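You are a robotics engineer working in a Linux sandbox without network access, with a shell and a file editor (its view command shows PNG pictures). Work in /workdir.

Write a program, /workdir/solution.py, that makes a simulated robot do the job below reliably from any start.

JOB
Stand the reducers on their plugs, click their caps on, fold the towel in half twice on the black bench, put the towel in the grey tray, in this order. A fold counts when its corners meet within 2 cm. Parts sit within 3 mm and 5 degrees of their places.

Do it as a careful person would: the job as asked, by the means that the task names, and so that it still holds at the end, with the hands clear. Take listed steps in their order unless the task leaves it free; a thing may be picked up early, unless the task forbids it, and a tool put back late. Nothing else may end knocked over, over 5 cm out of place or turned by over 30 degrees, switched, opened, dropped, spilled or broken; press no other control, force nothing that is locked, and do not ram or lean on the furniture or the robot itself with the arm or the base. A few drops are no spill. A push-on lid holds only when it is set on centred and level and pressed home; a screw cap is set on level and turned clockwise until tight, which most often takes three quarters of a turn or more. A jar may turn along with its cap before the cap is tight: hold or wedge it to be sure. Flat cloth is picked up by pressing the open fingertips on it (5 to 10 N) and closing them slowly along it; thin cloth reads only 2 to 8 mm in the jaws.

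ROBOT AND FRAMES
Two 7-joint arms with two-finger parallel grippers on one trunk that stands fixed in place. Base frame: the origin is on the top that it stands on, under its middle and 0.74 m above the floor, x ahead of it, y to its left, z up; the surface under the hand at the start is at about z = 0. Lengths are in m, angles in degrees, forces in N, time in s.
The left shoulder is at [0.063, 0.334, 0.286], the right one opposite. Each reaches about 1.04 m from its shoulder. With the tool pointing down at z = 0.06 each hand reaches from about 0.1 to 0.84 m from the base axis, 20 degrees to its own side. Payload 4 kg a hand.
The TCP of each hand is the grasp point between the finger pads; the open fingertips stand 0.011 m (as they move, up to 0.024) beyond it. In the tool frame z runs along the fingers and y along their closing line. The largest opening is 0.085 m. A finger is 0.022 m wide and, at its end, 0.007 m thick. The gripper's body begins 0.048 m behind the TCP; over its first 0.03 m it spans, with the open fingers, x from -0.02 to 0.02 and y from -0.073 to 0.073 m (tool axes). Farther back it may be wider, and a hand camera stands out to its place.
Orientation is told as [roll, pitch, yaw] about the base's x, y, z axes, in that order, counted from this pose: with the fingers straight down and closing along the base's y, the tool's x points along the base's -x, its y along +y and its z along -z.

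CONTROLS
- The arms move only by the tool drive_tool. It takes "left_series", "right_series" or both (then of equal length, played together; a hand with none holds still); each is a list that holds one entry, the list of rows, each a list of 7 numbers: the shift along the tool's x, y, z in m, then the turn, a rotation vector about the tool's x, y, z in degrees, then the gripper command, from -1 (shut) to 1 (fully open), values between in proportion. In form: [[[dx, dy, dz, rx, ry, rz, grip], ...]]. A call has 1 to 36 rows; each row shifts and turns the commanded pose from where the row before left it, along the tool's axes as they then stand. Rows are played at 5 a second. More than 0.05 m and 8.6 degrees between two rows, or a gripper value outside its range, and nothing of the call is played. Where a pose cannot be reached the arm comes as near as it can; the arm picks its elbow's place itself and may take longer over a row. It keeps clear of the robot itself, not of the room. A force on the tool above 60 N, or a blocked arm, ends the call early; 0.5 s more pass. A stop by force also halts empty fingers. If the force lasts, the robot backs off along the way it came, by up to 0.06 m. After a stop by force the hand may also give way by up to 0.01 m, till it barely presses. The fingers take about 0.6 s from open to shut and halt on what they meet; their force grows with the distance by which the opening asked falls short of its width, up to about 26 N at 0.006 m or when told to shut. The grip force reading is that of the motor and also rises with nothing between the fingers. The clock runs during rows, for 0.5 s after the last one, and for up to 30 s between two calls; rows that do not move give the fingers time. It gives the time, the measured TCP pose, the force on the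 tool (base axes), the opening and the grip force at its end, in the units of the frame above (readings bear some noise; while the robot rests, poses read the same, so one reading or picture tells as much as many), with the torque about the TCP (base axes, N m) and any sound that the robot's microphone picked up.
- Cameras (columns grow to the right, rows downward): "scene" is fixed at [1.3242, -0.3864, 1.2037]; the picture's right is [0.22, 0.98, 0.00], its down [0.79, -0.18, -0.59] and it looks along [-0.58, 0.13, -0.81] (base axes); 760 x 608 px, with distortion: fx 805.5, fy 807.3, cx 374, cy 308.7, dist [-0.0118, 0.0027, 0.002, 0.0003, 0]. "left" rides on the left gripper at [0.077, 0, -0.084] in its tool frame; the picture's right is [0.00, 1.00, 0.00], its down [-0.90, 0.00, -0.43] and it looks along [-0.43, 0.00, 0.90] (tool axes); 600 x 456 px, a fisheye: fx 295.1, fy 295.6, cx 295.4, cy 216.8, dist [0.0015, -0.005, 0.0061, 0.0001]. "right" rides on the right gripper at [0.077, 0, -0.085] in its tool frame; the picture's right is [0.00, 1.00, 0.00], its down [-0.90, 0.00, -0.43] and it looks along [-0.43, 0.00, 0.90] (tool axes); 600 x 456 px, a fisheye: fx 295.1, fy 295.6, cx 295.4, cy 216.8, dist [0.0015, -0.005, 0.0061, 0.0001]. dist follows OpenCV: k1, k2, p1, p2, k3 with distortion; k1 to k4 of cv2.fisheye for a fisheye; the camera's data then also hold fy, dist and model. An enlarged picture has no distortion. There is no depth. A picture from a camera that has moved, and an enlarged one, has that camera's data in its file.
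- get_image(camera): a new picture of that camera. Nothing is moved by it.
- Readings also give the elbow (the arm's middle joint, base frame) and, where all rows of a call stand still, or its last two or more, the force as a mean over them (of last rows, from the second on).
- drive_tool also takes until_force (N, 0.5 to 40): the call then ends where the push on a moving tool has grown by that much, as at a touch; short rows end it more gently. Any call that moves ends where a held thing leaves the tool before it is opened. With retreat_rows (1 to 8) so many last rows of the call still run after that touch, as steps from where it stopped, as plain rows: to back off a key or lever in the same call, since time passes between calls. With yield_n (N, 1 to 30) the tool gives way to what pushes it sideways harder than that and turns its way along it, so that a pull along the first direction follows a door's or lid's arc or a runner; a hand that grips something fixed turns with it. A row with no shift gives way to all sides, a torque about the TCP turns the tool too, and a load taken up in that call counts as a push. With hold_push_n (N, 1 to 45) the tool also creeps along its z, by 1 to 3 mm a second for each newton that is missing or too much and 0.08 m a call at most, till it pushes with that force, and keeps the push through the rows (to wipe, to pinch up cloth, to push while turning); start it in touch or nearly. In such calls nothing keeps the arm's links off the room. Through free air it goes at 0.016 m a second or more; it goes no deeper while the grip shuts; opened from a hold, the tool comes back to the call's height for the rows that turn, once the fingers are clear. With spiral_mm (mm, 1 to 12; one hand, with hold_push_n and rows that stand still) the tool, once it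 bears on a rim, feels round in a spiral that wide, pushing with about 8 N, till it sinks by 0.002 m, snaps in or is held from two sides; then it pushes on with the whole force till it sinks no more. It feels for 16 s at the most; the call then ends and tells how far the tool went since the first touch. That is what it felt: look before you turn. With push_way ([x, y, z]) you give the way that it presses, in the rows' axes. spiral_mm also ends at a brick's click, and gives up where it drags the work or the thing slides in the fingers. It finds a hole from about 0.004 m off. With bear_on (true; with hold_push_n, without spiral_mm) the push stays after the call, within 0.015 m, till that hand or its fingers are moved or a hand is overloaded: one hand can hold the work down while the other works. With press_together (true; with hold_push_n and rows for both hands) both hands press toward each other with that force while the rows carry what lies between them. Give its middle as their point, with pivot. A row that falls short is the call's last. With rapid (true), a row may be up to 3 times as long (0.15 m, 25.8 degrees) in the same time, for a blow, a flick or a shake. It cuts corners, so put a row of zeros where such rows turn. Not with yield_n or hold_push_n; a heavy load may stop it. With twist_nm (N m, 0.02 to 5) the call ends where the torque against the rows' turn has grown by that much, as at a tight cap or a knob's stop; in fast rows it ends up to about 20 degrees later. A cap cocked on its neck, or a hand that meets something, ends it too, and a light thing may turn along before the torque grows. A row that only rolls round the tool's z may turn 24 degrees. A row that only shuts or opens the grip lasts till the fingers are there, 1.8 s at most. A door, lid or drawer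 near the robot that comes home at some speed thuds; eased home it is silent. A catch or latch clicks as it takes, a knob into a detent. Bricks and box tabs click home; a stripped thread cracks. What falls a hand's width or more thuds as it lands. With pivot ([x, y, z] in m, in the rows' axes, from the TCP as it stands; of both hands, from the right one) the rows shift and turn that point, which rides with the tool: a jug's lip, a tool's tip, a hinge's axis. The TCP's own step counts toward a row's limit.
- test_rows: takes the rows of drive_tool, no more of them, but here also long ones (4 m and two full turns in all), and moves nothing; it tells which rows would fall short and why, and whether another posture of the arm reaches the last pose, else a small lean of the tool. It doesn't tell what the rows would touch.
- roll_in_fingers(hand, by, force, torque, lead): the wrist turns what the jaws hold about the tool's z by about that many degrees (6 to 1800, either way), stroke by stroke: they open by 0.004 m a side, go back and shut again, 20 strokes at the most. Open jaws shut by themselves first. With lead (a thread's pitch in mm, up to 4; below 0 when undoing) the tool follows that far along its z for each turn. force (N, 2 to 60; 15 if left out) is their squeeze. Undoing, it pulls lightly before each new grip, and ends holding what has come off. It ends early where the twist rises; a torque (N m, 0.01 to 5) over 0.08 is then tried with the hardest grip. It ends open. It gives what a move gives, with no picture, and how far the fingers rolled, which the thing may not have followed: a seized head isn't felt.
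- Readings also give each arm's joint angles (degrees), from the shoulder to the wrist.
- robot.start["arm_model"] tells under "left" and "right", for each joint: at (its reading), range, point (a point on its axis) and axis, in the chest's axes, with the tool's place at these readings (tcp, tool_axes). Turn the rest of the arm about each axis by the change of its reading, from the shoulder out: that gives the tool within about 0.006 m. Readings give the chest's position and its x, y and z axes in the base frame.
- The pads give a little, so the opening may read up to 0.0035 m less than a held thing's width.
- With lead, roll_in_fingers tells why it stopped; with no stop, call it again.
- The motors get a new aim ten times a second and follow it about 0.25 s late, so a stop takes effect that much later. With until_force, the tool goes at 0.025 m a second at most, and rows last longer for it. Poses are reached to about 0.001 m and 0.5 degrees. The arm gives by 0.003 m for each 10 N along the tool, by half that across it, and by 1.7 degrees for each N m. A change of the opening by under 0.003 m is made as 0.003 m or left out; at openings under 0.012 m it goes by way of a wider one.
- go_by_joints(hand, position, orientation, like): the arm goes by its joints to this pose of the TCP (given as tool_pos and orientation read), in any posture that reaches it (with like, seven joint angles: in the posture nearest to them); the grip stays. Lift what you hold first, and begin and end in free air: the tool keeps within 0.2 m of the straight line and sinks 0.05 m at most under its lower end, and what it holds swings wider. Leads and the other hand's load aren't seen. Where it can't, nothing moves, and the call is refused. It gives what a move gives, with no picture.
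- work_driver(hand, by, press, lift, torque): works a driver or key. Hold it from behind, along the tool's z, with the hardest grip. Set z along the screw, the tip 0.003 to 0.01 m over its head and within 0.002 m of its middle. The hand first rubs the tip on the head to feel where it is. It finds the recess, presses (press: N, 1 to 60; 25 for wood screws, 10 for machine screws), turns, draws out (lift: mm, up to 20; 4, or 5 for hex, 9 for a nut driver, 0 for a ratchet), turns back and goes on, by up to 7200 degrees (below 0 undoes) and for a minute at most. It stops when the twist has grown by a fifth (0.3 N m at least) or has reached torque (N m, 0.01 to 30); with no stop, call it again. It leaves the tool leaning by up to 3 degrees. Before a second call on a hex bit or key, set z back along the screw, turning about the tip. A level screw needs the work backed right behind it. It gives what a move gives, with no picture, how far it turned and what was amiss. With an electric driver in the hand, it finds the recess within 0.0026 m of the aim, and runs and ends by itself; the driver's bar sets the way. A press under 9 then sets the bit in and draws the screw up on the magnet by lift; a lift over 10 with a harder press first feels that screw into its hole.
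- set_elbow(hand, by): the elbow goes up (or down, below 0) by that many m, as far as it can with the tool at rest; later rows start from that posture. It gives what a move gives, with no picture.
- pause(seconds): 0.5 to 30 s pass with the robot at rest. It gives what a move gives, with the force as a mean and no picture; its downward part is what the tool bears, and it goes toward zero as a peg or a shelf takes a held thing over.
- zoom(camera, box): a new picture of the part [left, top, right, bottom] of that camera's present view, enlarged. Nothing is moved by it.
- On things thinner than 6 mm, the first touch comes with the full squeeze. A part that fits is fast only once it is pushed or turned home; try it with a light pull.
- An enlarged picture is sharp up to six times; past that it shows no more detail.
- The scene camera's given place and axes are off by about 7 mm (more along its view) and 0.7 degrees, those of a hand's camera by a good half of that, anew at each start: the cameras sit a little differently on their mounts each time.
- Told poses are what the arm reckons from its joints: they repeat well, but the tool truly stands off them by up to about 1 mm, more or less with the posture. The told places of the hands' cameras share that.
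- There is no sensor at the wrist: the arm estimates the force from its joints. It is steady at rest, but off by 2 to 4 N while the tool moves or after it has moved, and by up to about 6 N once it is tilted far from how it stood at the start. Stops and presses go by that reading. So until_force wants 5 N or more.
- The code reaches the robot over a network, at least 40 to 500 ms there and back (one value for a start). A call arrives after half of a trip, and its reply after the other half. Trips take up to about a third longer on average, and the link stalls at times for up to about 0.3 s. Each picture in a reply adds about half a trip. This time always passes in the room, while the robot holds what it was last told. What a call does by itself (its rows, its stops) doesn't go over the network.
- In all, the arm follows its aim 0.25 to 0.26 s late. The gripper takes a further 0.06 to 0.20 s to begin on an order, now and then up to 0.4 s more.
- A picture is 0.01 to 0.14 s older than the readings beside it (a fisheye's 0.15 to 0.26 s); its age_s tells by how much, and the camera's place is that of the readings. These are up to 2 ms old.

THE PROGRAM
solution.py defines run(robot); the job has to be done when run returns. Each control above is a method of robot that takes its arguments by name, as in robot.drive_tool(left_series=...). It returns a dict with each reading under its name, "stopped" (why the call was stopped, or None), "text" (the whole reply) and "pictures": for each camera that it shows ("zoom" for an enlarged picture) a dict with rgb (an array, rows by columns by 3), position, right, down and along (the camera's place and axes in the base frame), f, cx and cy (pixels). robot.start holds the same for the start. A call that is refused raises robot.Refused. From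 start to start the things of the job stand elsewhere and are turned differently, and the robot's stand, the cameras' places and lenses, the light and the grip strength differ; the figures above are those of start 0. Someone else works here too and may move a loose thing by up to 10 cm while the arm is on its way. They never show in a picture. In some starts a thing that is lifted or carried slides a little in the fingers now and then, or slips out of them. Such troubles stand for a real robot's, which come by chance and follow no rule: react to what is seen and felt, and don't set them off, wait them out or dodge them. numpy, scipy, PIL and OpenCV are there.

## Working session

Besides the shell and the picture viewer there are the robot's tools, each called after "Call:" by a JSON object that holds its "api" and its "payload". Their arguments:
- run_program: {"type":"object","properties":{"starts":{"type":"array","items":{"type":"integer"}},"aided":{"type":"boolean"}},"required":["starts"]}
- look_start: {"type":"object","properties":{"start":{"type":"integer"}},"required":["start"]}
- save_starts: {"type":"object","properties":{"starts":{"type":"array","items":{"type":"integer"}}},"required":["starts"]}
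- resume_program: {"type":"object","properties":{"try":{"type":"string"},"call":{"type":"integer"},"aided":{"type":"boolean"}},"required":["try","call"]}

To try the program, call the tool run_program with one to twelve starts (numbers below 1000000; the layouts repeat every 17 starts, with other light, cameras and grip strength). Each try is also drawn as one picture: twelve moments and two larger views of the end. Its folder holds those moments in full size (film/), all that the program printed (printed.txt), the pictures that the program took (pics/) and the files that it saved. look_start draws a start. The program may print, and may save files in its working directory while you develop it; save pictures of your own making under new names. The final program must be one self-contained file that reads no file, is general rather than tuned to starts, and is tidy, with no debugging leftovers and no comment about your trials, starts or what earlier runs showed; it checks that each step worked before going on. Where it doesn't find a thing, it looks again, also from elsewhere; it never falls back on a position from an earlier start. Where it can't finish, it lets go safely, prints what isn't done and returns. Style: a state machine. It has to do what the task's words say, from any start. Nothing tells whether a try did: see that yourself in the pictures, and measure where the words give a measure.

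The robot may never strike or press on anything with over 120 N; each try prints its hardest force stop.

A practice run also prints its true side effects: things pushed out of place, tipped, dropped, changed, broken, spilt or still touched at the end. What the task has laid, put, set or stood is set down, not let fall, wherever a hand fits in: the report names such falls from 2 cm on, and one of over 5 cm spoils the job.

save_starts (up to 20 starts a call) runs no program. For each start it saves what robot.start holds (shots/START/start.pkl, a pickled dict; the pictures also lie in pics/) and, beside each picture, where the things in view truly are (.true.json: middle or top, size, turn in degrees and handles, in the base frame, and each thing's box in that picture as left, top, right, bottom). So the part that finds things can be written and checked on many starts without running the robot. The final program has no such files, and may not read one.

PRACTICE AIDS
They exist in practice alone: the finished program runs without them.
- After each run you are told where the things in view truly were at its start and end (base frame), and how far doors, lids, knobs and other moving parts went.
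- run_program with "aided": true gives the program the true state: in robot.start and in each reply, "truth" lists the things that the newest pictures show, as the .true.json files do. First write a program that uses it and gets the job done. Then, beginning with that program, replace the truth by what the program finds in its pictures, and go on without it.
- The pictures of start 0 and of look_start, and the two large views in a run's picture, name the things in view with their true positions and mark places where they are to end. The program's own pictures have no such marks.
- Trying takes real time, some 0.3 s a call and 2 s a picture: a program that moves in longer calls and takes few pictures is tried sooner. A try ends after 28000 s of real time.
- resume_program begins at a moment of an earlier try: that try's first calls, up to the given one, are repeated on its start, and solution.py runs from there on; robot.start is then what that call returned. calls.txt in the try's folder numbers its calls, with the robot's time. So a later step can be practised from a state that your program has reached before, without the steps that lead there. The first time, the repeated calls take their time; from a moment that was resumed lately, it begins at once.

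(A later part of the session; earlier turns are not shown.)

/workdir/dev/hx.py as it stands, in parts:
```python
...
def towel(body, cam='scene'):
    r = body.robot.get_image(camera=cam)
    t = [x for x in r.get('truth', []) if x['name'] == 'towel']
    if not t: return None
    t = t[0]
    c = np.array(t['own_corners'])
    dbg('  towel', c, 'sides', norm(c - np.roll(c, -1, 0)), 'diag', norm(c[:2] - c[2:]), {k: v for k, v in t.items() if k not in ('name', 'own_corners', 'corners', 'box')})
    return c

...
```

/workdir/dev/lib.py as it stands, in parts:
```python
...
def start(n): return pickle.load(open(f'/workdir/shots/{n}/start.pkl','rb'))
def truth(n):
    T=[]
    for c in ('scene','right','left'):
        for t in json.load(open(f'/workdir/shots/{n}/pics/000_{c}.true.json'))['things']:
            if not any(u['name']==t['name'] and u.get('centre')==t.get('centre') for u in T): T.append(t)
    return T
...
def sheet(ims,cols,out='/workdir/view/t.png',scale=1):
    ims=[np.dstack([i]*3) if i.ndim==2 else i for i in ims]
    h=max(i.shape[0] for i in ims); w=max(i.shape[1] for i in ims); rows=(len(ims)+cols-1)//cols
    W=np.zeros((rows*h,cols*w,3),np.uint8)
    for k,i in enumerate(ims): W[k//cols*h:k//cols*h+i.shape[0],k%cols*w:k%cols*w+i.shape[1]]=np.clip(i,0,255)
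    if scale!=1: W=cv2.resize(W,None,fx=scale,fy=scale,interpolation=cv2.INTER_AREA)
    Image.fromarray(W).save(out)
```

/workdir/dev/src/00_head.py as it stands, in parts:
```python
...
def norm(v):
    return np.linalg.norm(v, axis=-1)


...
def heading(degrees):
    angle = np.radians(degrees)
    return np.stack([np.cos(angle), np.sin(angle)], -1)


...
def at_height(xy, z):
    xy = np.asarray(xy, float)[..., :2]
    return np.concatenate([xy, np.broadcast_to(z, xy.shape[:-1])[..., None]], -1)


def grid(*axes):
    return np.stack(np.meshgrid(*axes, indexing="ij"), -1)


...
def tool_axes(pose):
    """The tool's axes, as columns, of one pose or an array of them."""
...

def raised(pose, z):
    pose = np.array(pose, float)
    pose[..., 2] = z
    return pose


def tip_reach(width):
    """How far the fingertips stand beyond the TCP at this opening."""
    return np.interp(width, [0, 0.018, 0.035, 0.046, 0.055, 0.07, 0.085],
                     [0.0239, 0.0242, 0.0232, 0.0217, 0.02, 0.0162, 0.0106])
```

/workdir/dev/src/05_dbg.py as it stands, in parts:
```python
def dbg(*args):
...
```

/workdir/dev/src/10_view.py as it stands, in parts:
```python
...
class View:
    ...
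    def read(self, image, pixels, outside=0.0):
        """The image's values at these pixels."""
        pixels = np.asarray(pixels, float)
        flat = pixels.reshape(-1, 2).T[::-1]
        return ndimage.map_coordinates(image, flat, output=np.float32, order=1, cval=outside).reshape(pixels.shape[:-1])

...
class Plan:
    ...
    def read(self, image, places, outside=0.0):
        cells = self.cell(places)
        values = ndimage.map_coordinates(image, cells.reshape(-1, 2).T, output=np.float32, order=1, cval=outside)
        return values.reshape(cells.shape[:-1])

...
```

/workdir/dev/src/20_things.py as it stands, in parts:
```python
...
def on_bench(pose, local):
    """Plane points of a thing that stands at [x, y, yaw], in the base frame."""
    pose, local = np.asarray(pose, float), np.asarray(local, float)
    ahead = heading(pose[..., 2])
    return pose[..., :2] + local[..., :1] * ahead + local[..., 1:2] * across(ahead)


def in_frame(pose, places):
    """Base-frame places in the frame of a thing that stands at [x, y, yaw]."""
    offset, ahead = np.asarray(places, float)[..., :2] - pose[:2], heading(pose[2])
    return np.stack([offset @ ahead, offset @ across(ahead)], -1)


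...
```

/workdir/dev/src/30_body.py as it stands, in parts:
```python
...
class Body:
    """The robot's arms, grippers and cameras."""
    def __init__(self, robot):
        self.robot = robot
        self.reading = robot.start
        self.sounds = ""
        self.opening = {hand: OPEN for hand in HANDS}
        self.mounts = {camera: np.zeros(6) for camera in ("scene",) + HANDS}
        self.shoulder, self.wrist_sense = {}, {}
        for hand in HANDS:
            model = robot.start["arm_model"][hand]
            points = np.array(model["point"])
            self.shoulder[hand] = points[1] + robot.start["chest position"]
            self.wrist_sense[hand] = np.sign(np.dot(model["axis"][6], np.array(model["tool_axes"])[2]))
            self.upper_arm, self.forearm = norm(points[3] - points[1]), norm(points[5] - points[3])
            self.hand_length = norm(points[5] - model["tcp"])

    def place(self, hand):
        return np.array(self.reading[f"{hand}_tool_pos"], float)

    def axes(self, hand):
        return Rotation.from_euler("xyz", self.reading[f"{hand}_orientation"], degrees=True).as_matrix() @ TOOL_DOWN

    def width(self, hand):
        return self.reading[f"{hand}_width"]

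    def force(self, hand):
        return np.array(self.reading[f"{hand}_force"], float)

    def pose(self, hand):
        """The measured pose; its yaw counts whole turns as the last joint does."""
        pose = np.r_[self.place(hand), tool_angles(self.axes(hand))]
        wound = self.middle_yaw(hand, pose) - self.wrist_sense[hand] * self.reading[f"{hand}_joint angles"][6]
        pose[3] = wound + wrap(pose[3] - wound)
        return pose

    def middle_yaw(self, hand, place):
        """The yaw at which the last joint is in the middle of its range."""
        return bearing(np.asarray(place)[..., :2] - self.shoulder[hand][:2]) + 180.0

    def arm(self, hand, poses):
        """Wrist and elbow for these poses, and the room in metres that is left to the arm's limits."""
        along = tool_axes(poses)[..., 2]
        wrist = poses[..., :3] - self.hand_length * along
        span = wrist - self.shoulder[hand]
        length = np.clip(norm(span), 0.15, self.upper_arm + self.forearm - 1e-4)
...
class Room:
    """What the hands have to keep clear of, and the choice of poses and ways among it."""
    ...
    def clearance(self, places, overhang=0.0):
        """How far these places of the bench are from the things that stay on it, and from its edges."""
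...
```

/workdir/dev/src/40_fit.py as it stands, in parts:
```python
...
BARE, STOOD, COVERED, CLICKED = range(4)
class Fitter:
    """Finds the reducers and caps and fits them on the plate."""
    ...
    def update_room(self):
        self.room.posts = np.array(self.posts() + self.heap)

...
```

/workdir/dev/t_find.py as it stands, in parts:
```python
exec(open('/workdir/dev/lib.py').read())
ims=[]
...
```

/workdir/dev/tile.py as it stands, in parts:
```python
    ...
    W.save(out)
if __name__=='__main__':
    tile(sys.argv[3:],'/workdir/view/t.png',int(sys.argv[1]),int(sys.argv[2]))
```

View /workdir/view/t.png

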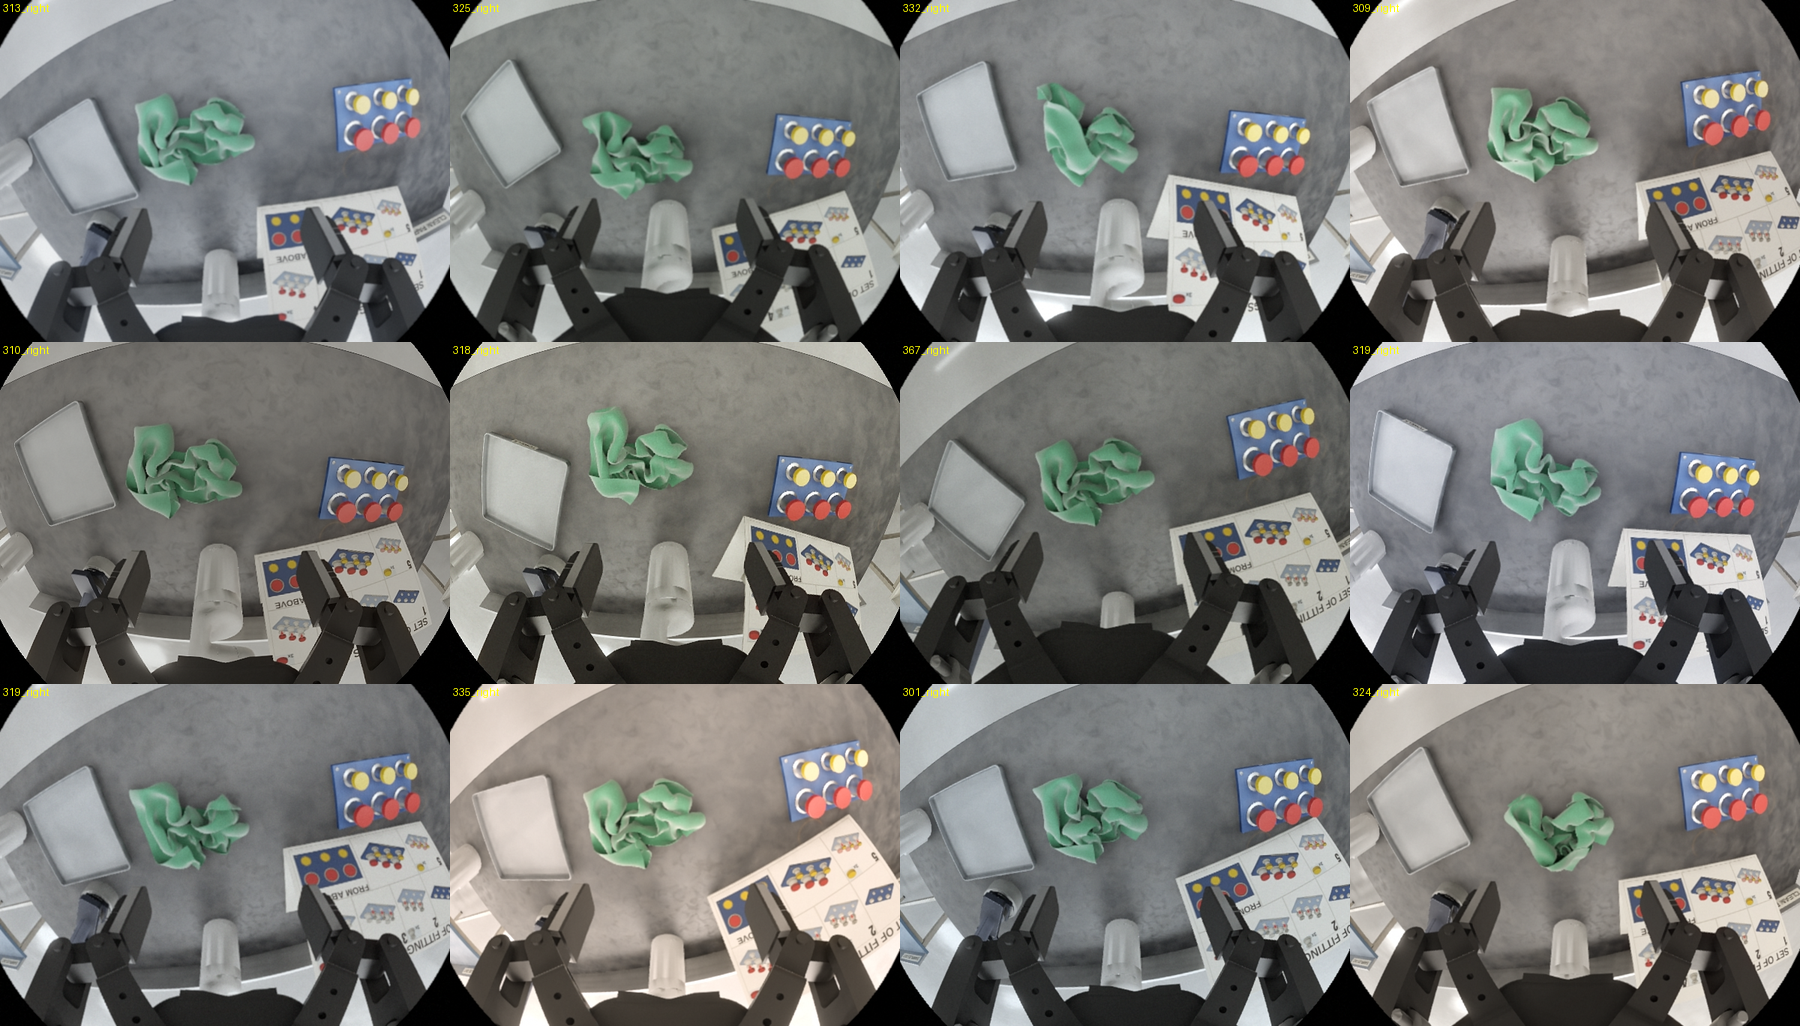

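```bash
cd /workdir && cat > dev/t_map.py <<'EOF'
exec(open('/workdir/dev/lib.py').read())
import ast
class FakeRobot:
    def __init__(s, st): s.start = st
def state(n):
    t = open(glob.glob(f'/workdir/runs/043_start{n}/dbg.txt')[0]).read()
    return ast.literal_eval(t[t.rindex('STATE') + 6:].splitlines()[0])
def setup(n):
    body = Body(FakeRobot(start(n))); room = Room(body); S = state(n)
    for k in ('brink', 'plate', 'leaflet', 'tray'): setattr(room, k, np.array(S[k]))
    f = Fitter(body, room); f.seats = [CLICKED] * 6; f.update_room()
    return body, room
def canvas(body, room, step=0.0025):
    loc = grid(np.arange(-0.12, 0.7, step), np.arange(0.62, -0.55, -step))[..., ::-1]
    P = on_bench(room.brink, loc)
    im = np.zeros(P.shape[:2] + (3,)) + 40
    im[room.clearance(P) > 0] = 110
    for h, ch in (('left', 0), ('right', 2)):
        d = norm(P - body.shoulder[h][:2])
        im[(np.abs(d - 0.25) < 0.002) | (np.abs(d - 0.72) < 0.002), ch] = 255
    def px(p):
        l = in_frame(room.brink, p); return np.stack([(0.62 - l[..., 0]) / step, (l[..., 1] + 0.12) / step], -1).round().astype(np.int32)
    return np.uint8(im), px
if __name__ == '__main__':
    ims = []
    for n in (0, 2, 4, 5, 6, 7, 8, 9, 11, 12, 14, 15):
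        body, room = setup(n); im, px = canvas(body, room)
        c = [t for t in truth(n) if t['name'] == 'towel'][0]['own_corners']
        for k, p in enumerate(c): cv2.putText(im, str(k), tuple(px(np.array(p[:2])) + [-4, 4]), 0, 0.45, (0, 255, 0), 1)
        cv2.putText(im, str(n), (5, 15), 0, 0.5, (255, 255, 0), 1)
        ims.append(im)
    sheet(ims, 4)
EOF
python3 dev/t_map.py
```

```text
(no output)
```

View /workdir/view/t.png

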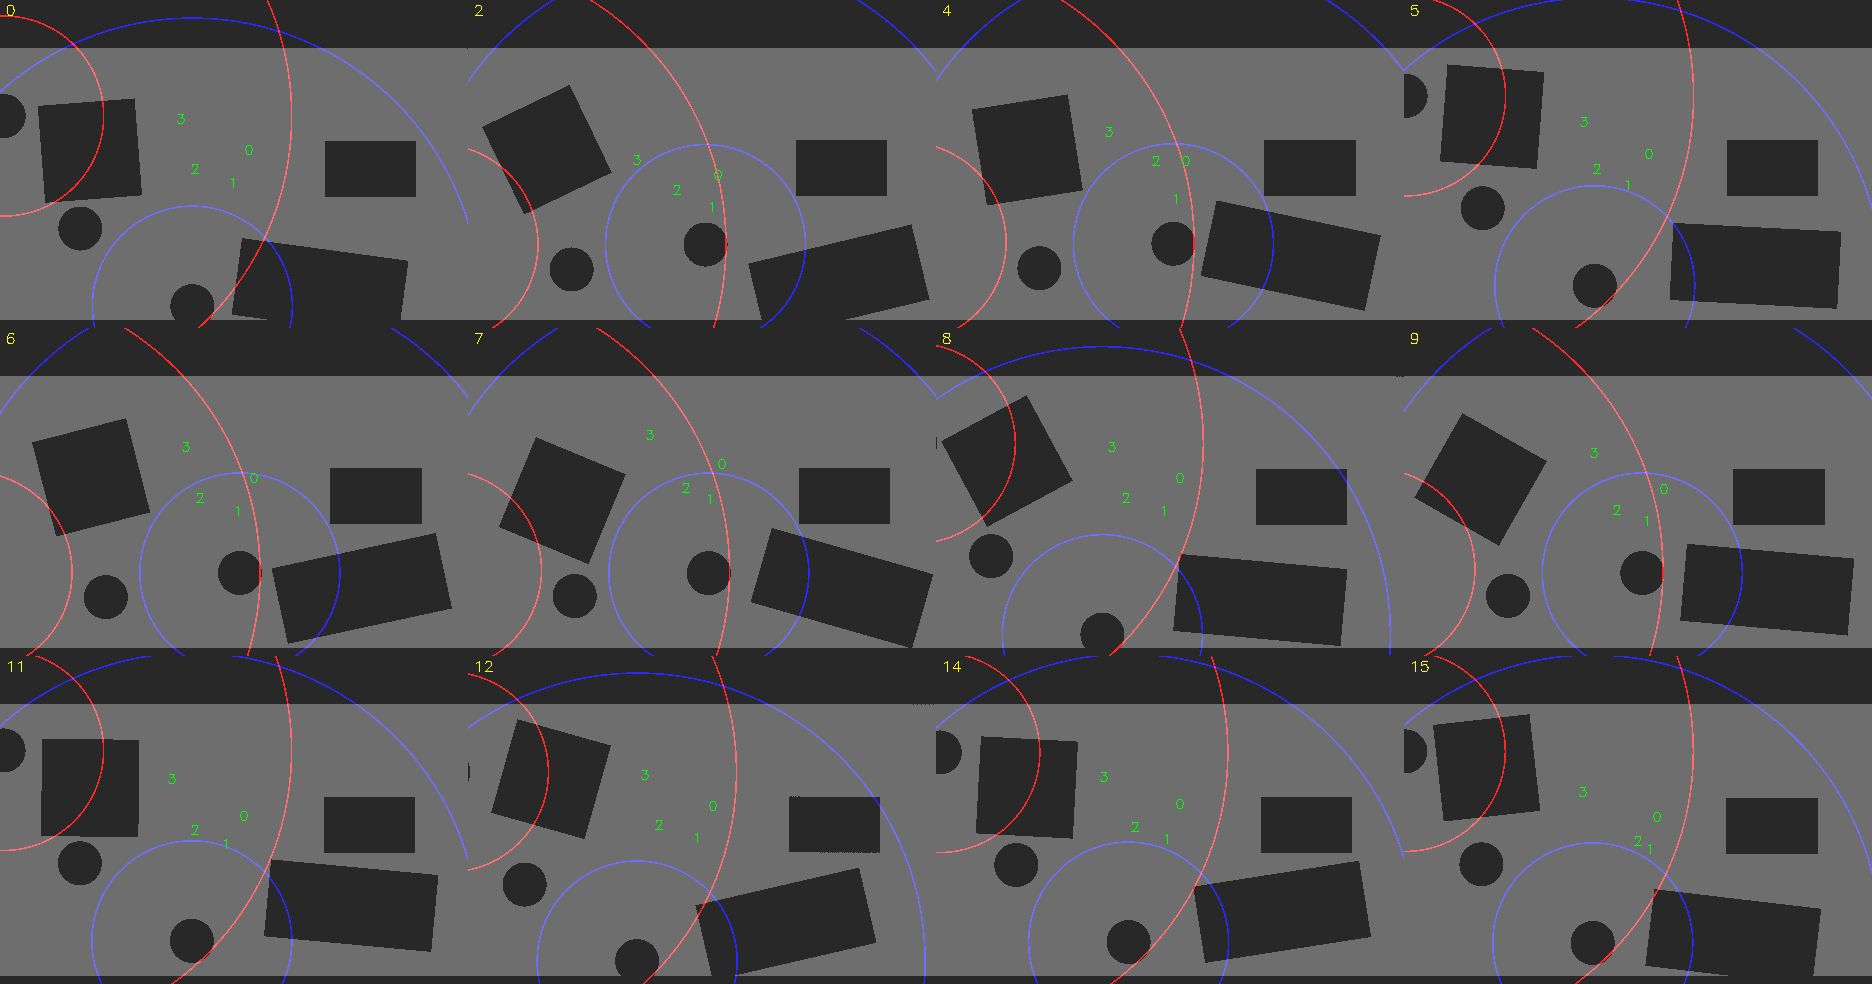

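```bash
cd /workdir && for f in 3 4 5 6 7 8; do echo "--- e$f"; cat dev/e$f.py | grep -v '^$' | cut -c1-260; done; ls runs | sed -n 1,25p | tr '\n' ' '; cat runs/018_start1/dbg.txt | cut -c1-260
```

```text
--- e3
def run(robot):
    body = dev_body(robot)
    park(body, 'left')
    for hand, k, b in (('right', 3, 62), ('left', 0, 93)):
        for inset, opening in ((0.02, 0.05), (0.028, 0.05), (0.035, 0.06)) if k == 3 else ((0.012, 0.04), (0.02, 0.05), (0.03, 0.05)):
            c = towel(body)
            pinch(body, hand, c[k, :2] + inset * heading(b), b + 90)
            if body.width(hand) > 0.0008: break
    towel(body, 'right')
    yl, yr = body.pose('left')[3], body.pose('right')[3]
    def both(mid, ang, z, gap, **k):
        d = heading(ang)
        body.move({'left': easy(body, 'left', np.r_[mid + d * gap / 2, z], yl), 'right': easy(body, 'right', np.r_[mid - d * gap / 2, z], yr)}, **k)
        say(body, 'both')
    both(uv(-0.42, 0.15), 30, 0.2, 0.24, speed=0.15)
    both(uv(-0.42, 0.15), 80, 0.33, 0.28, speed=0.15); towel(body)
    for gap in (0.32, 0.345, 0.36, 0.375):
        both(uv(-0.44, 0.28), 135, 0.35, gap, speed=0.1, rest=2); towel(body)
        if norm(body.force('left') - body.force('right')) > 6: break
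    gap -= 0.01
    both(uv(-0.44, 0.34), 135, 0.31, gap, speed=0.1)
    both(uv(-0.44, 0.24), 135, 0.14, gap, speed=0.1)
    both(uv(-0.44, 0.04), 135, 0.033, gap, speed=0.1); towel(body)
    body.grip({h: 0.04 for h in HANDS}, rows=2)
    body.move({h: raised(body.pose(h), 0.15) for h in HANDS})
    park(body, 'left'); top(body, 'right')
--- e4
def corners(body):
    r = body.robot.get_image(camera='scene')
    return np.array([x for x in r['truth'] if x['name'] == 'towel'][0]['own_corners'])
def run(robot):
    body = dev_body(robot)
    K = {'left': 1, 'right': 2}
    first = True
    tests = [(0.012, 0.04, 0, 8, 5), (0.012, 0.04, 0, 8, 10), (0.012, 0.06, 0, 8, 7), (0.02, 0.06, 0, 8, 7), (0.008, 0.03, 0, 8, 5), (0.02, 0.03, 0, 8, 5),
             (0.02, 0.04, 90, 8, 5), (0.015, 0.06, 90, 8, 7), (0.02, 0.04, 45, 8, 5), (0.02, 0.06, 45, 8, 7), (0.012, 0.04, 0, 3, 5), (0.012, 0.04, 0, 14, 5)]
    for inset, opening, turn, force, rows in tests:
        c = corners(body)
        P, B = {}, {}
        for h, k in K.items():
            b = bearing(unit(c[k - 1, :2] - c[k, :2]) + unit(c[(k + 1) % 4, :2] - c[k, :2]))
            xy = c[k, :2] + inset * heading(b)
            P[h] = easy(body, h, np.r_[xy, tip_reach(opening) + 0.002], b + 90 + turn); B[h] = b
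        if first:
            body.move({h: raised(P[h], 0.2) for h in K}); first = False
        body.move({h: [raised(P[h], 0.05), P[h]] for h in K}, openings={h: opening for h in K})
        t0 = body.reading['time']
        body.grip({h: 0.0 for h in K}, rows=rows, hold_push_n=force)
        z = [body.place(h)[2] for h in K]; f = [body.force(h)[2] for h in K]; dt = body.reading['time'] - t0
        body.move({h: raised(P[h], 0.055) for h in K})
        c2 = corners(body)
        for i, (h, k) in enumerate(K.items()):
            d = c2[k] - body.place(h) + 0.0239 * UP
            dbg(h[0], [inset * 1e3, opening * 1e3, turn, force, rows], 'z0', c[k, 2] * 1e3, 'zs', z[i] * 1e3, 'F', f[i], 'dt', dt, 'w', body.width(h) * 1e3, 'corner', np.array([d[:2] @ heading(B[h]), d[:2] @ heading(B[h] + 90), d[2]]) * 1e3)
        body.move({h: shifted(raised(P[h], 0.03), -0.008 * heading(B[h])) for h in K})
        body.grip({h: 0.03 for h in K})
        body.move({h: raised(body.pose(h), 0.06) for h in K})
    towel(body, 'left'); towel(body, 'right')
--- e5
def run(robot):
    body = dev_body(robot)
    c = corners(body)
    P = pinch2(body, {'left': (c[1, :2], bis(c, 1)), 'right': (c[2, :2], bis(c, 2))})
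    towel(body)
    yl, yr = P['left'][3], P['right'][3]
    def leg(mid, ang, z, gap): return (np.r_[mid + heading(ang) * gap / 2, z], np.r_[mid - heading(ang) * gap / 2, z], yl + (ang - 135) * 0.5, yr + (ang - 135) * 0.5)
    duo(body, [leg(uv(-0.44, 0.22), 135, 0.2, 0.33), leg(uv(-0.44, 0.22), 120, 0.32, 0.33), leg(uv(-0.56, 0.22), 45, 0.32, 0.335)], speed=0.15, rest=3)
    towel(body)
    duo(body, [leg(uv(-0.60, 0.22), 45, 0.28, 0.335), leg(uv(-0.49, 0.22), 45, 0.13, 0.335), leg(uv(-0.30, 0.22), 45, 0.012, 0.335)], speed=0.12)
    towel(body)
    body.grip({h: 0.02 for h in HANDS})
    body.move({h: raised(body.pose(h), 0.15) for h in HANDS})
    park(body, 'left'); top(body, 'right')
--- e6
def run(robot):
    body = dev_body(robot)
    c = corners(body)
    P = take(body, {'left': 1, 'right': 0})
    towel(body); towel(body, 'left'); towel(body, 'right')
    yl, yr = P['left'][3], P['right'][3]
    def leg(v, z, gap=0.26): return (np.r_[uv(-0.43 + gap / 2, v), z], np.r_[uv(-0.43 - gap / 2, v), z], yl, yr)
    duo(body, [leg(0.3, 0.15, 0.24), leg(0.2, 0.4, 0.24)], speed=0.15, rest=3)
    towel(body)
    duo(body, [leg(0.0, 0.4)], speed=0.1, rest=5)
    towel(body)
    duo(body, [leg(0.1, 0.30)], speed=0.1, rest=0)
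    towel(body)
    duo(body, [leg(0.25, 0.14), leg(0.39, 0.012)], speed=0.12)
    towel(body); towel(body, 'left'); towel(body, 'right')
    body.grip({h: 0.02 for h in HANDS})
    body.move({h: raised(body.pose(h), 0.15) for h in HANDS})
    park(body, 'left'); top(body, 'right', uv(-0.43, 0.27))
--- e7
def run(robot):
    body = dev_body(robot)
    park(body, 'right')
    P = take(body, {'left': 0})
    body.move({'left': shifted(P['left'], [0.07, 0.03, 0])}, speed=0.1)
    body.move({'left': shifted(body.pose('left'), [-0.015, 0.0, -0.005])}, speed=0.1)
    body.grip({'left': 0.03}); body.lift('left', 0.1); towel(body); park(body, 'left')
    P = take(body, {'left': 1, 'right': 0})
    towel(body); towel(body, 'left'); towel(body, 'right')
    yl, yr = P['left'][3], P['right'][3]
    d = P['left'][:2] - P['right'][:2]; a0 = bearing(d); gap = norm(d); dbg(a0, gap)
    def leg(mid, ang, z, gap): return (np.r_[mid + heading(ang) * gap / 2, z], np.r_[mid - heading(ang) * gap / 2, z], yl + ang - a0, yr + ang - a0)
    duo(body, [leg(uv(-0.35, 0.15), a0, 0.15, gap), leg(uv(-0.43, 0.15), 90, 0.4, gap), leg(uv(-0.43, 0.0), 135, 0.4, gap)], speed=0.15, rest=3)
    towel(body)
    for k in range(8):
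        if (body.force('right') - body.force('left'))[:2] @ heading(135) > 4: break
        gap += 0.008
        duo(body, [leg(uv(-0.43, 0.0), 135, 0.4, gap)], speed=0.1, rest=2)
    gap -= 0.012; dbg(gap)
    towel(body)
    duo(body, [leg(uv(-0.43, 0.11), 135, 0.30, gap)], speed=0.1, rest=0)
    towel(body)
    duo(body, [leg(uv(-0.43, 0.25), 135, 0.15, gap), leg(uv(-0.43, 0.39), 135, 0.008, gap)], speed=0.12)
    towel(body); towel(body, 'left'); towel(body, 'right')
    body.grip({h: 0.02 for h in HANDS})
    body.move({h: raised(body.pose(h), 0.15) for h in HANDS})
    park(body, 'left'); top(body, 'right', uv(-0.43, 0.27))
--- e8
def run(robot):
    body = dev_body(robot)
    body.elbow_up('right')
    P = take(body, {'left': 2})
    body.move({'left': shifted(P['left'], 0.06 * heading(150))}, speed=0.1)
    P = take(body, {'right': 3}); P['left'] = body.pose('left')
    towel(body); towel(body, 'left'); towel(body, 'right')
    yl, yr = P['left'][3], P['right'][3]
    d = P['left'][:2] - P['right'][:2]; a0 = bearing(d); gap = norm(d); dbg(a0, gap)
    def leg(mid, ang, z, gap): return (np.r_[mid + heading(ang) * gap / 2, z], np.r_[mid - heading(ang) * gap / 2, z], yl + ang - a0, yr + ang - a0)
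    duo(body, [leg(uv(-0.42, 0.2), 135, 0.2, gap), leg(uv(-0.42, 0.36), 135, 0.4, gap)], speed=0.15, rest=3)
    gap = stretch(body, gap, lambda g: leg(uv(-0.42, 0.36), 135, 0.4, g))
    duo(body, [leg(uv(-0.42, 0.45), 135, 0.39, gap)], speed=0.1, rest=3)
    towel(body)
    duo(body, [leg(uv(-0.42, 0.35), 135, 0.30, gap), leg(uv(-0.42, 0.2), 135, 0.14, gap), leg(uv(-0.42, 0.07), 135, 0.02, gap), leg(uv(-0.42, 0.05), 135, 0.008, gap)], speed=0.12)
    towel(body); towel(body, 'left'); towel(body, 'right')
    body.grip({h: 0.02 for h in HANDS})
    body.move({h: raised(body.pose(h), 0.15) for h in HANDS})
    park(body, 'left'); top(body, 'right', uv(-0.43, 0.27))
002_start4 003_start1 004_start1 005_start1 006_start1 007_start1 008_start1 009_start1 010_start1 011_start1 012_start1 013_start1 014_start1 015_start1 016_start1 017_start1 018_start1 019_start1 020_start1 021_start1 022_start1 023_start1 024_start1 025_start1 026_start1 577.9 (108) shut l [0.322 -0.225 0.025 100.7 0.300 0.100] F [0.700 0.500 7.3] w1.3  
587.4 (124) shut r [0.481 -0.371 0.025 188.9 0.200 0.200] F [-3.2 3.3 8.9] w2.0  
  towel [[0.608 -0.183 0.014] [0.489 0.037 0.019] [0.269 -0.193 0.013] [0.482 -0.373 0.013]] sides [0.250 0.318 0.279 0.228] diag [0.339 0.410] {'centre': [0.492, -0.163, 0.004], 'top_z': 0.033, 'lies_open': 0.82}
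  towel [[0.608 -0.183 0.014] [0.489 0.037 0.020] [0.269 -0.193 0.013] [0.482 -0.373 0.013]] sides [0.250 0.318 0.279 0.228] diag [0.339 0.410] {'centre': [0.492, -0.163, 0.004], 'top_z': 0.033, 'lies_open': 0.82}
  towel [[0.608 -0.183 0.014] [0.489 0.037 0.020] [0.269 -0.193 0.013] [0.482 -0.373 0.013]] sides [0.250 0.318 0.279 0.228] diag [0.339 0.410] {'centre': [0.492, -0.163, 0.004], 'top_z': 0.033, 'lies_open': 0.82}
139.9 0.277
593.6 (141) duo l [0.454 0.055 0.423 95.6 -0.100 0.200] F [-0.900 -1.2 -0.800] w1.3 r [0.645 -0.139 0.423 183.9 10.2 -0.198] F [0.400 1.1 1.3] w2.0  
594.8 (143) duo l [0.451 0.057 0.424 96.2 0.200 -0.100] F [2.7 -3.9 0.300] w1.3 r [0.648 -0.144 0.424 184.1 9.6 5.2] F [-1.0 3.6 2.3] w2.0  
gap 0.273
596.9 (148) duo l [0.518 0.119 0.413 95.6 0.100 -0.200] F [-0.200 0.200 -1.6] w1.3 r [0.704 -0.080 0.412 184.2 20.2 5.0] F [0.200 0.400 2.0] w2.0  
  towel [[0.770 -0.093 0.035] [0.553 0.072 0.004] [0.518 0.120 0.391] [0.713 -0.077 0.389]] sides [0.274 0.392 0.277 0.359] diag [0.485 0.443] {'centre': [0.643, 0.004, 0.208], 'top_z': 0.402, 'lies_open': 0.1}
602.9 (162) duo l [0.236 -0.164 0.030 95.7 -0.200 0.200] F [2.0 -0.700 0.500] w0.5 r [0.429 -0.359 0.033 184.1 0.000 -0.200] F [0.600 1.0 0.500] w2.0  
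  towel [[0.712 -0.109 0.001] [0.507 0.099 0.001] [0.235 -0.164 0.005] [0.430 -0.359 0.009]] sides [0.292 0.378 0.276 0.377] diag [0.480 0.464] {'centre': [0.469, -0.143, 0.002], 'top_z': 0.017, 'lies_open': 0.99}
  towel [[0.712 -0.109 0.001] [0.507 0.099 0.001] [0.235 -0.164 0.005] [0.430 -0.359 0.009]] sides [0.292 0.378 0.276 0.377] diag [0.480 0.464] {'centre': [0.469, -0.143, 0.002], 'top_z': 0.017, 'lies_open': 0.99}
  towel [[0.712 -0.109 0.001] [0.507 0.099 0.001] [0.235 -0.163 0.006] [0.430 -0.359 0.009]] sides [0.292 0.378 0.276 0.377] diag [0.480 0.464] {'centre': [0.469, -0.143, 0.002], 'top_z': 0.018, 'lies_open': 0.99}
  towel [[0.712 -0.109 0.001] [0.507 0.099 0.001] [0.230 -0.169 0.005] [0.434 -0.372 0.001]] sides [0.292 0.385 0.288 0.383] diag [0.486 0.477] {'centre': [0.469, -0.142, 0.001], 'top_z': 0.01, 'lies_open': 1.0}
```

```bash
cd /workdir && python3 - <<'EOF'
import re
p='dev/src/30_body.py'; s=open(p).read()
s=s.replace('''            self.hand_length = norm(points[5] - model["tcp"])

''','''            self.hand_length = norm(points[5] - model["tcp"])
        self.tilts = self._least_tilts()

    def _least_tilts(self):
        """For each distance from the shoulder and height, in cm, the least outward tilt at which the fingertips get there."""
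        tilts = np.arange(-56.0, 57.0, 2.0)
        spots = grid(np.arange(0.0, 1.05, 0.01), np.arange(0.0, 0.6, 0.01), tilts)
        poses = np.zeros(spots.shape[:-1] + (6,))
        poses[..., [0, 2, 4]], poses[..., 3] = spots, 180.0
        poses[..., :3] += at_height(self.shoulder["left"], 0.0) - tool_axes(poses[0, 0])[..., 2] * tip_reach(0.0)
        return tilts[np.argmin(np.abs(tilts) + 3000 * np.maximum(0.016 - self.arm("left", poses)[2], 0), -1)]

    def tilt(self, hand, tips):
        """The least outward tilt at which the hand's fingertips get to these points."""
        cells = 100 * np.stack([norm(tips[..., :2] - self.shoulder[hand][:2]), tips[..., 2]])
        return ndimage.map_coordinates(self.tilts, cells.reshape(2, -1), order=1, mode="nearest").reshape(tips.shape[:-1])

    def holding_poses(self, hand, tips, yaws):
        """Poses that put the shut fingertips at these points, as upright as the arm allows."""
        tips = np.asarray(tips, float)
        off_middle = heading(yaws - self.middle_yaw(hand, tips))
        tilt = self.tilt(hand, tips)[..., None] * off_middle * [1, -1]
        poses = np.concatenate([tips, np.broadcast_to(yaws, tips.shape[:-1])[..., None], tilt], -1)
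        return shifted_poses(poses, -tip_reach(0.0))

    def tips(self, hand):
        """Where the shut fingertips are."""
        return self.place(hand) + self.axes(hand)[:, 2] * tip_reach(0.0)

''')
open(p,'w').write(s)
p='dev/src/00_head.py'; s=open(p).read()
s=s.replace('''def raised(pose, z):''','''def advanced(pose, by):
    """The pose moved along its own fingers."""
    pose = np.array(pose, float)
    pose[..., :3] += by * tool_axes(pose)[..., 2]
    return pose


def raised(pose, z):''')
open(p,'w').write(s)
p='dev/src/30_body.py'; s=open(p).read()
s=s.replace('shifted_poses(','advanced(')
open(p,'w').write(s)
EOF
cat > /tmp/t.py <<'EOF'
exec(open('/workdir/dev/t_map.py').read().split("if __name__")[0])
t=time.time(); body, room = setup(2); print(time.time()-t)
np.set_printoptions(linewidth=200, suppress=True, precision=3)
print(body.tilts[5:105:4, ::6].T.astype(int))
for tip, yaw in (([0.2,-0.3,0.01], 100.), ([0.2,-0.3,0.01], 260.), ([0.8,-0.6,0.4], 100.)):
    p = body.holding_poses('right', np.array(tip), np.array(yaw)); print(p, tool_axes(p)[:,2], body.arm('right', p)[2])
EOF
python3 /tmp/t.py
```

```text
0.26937055587768555
[[-42 -34 -26 -18 -10  -8  -4   0   0   0   0   0   0   0   0   0   0   6  12  18  26  34  42  52  56]
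 [-42 -32 -24 -16  -8   0   0   0   0   0   0   0   0   0   0   0   0   6  12  20  26  34  42  52  56]
 [-38 -26 -16  -8  -2   0   0   0   0   0   0   0   0   0   0   0   2   8  14  22  28  36  44  54  56]
 [-24 -14  -8   0   0   0   0   0   0   0   0   0   0   0   0   0   4  10  18  24  30  38  46  54  56]
 [-22 -14  -8   0   0   0   0   0   0   0   0   0   0   0   0   2   8  14  22  28  34  40  48  56  56]
 [-22 -14  -8   0   0   0   0   0   0   0   0   0   0   0   0   6  12  20  26  32  38  44  52  56  56]
 [-20 -14  -8   0   0   0   0   0   0   0   0   0   0   0   6  12  18  24  30  36  42  48  56  56  56]
 [-14 -10  -6   0   0   0   0   0   0   0   0   2   4   8  14  20  24  30  36  42  48  54  56  56  56]
 [-10  -6  -2   2   6   4   4   4   4   6   8  10  12  16  22  26  32  36  42  48  54  56  56  56  56]
 [ -6  -2   2   6  10  14  14  14  14  14  16  18  20  24  30  34  40  44  48  54  56  56  56  56  56]]
[  0.209  -0.298   0.032 100.      1.709 -23.367] [-0.385 -0.097 -0.918] 0.02206022917555639
[  0.209  -0.298   0.032 260.     -9.598  21.373] [-0.385 -0.097 -0.918] 0.0220602291755565
[  0.787  -0.595   0.419 100.     17.858  31.258] [ 0.553 -0.199 -0.809] 0.020616433258379807
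```

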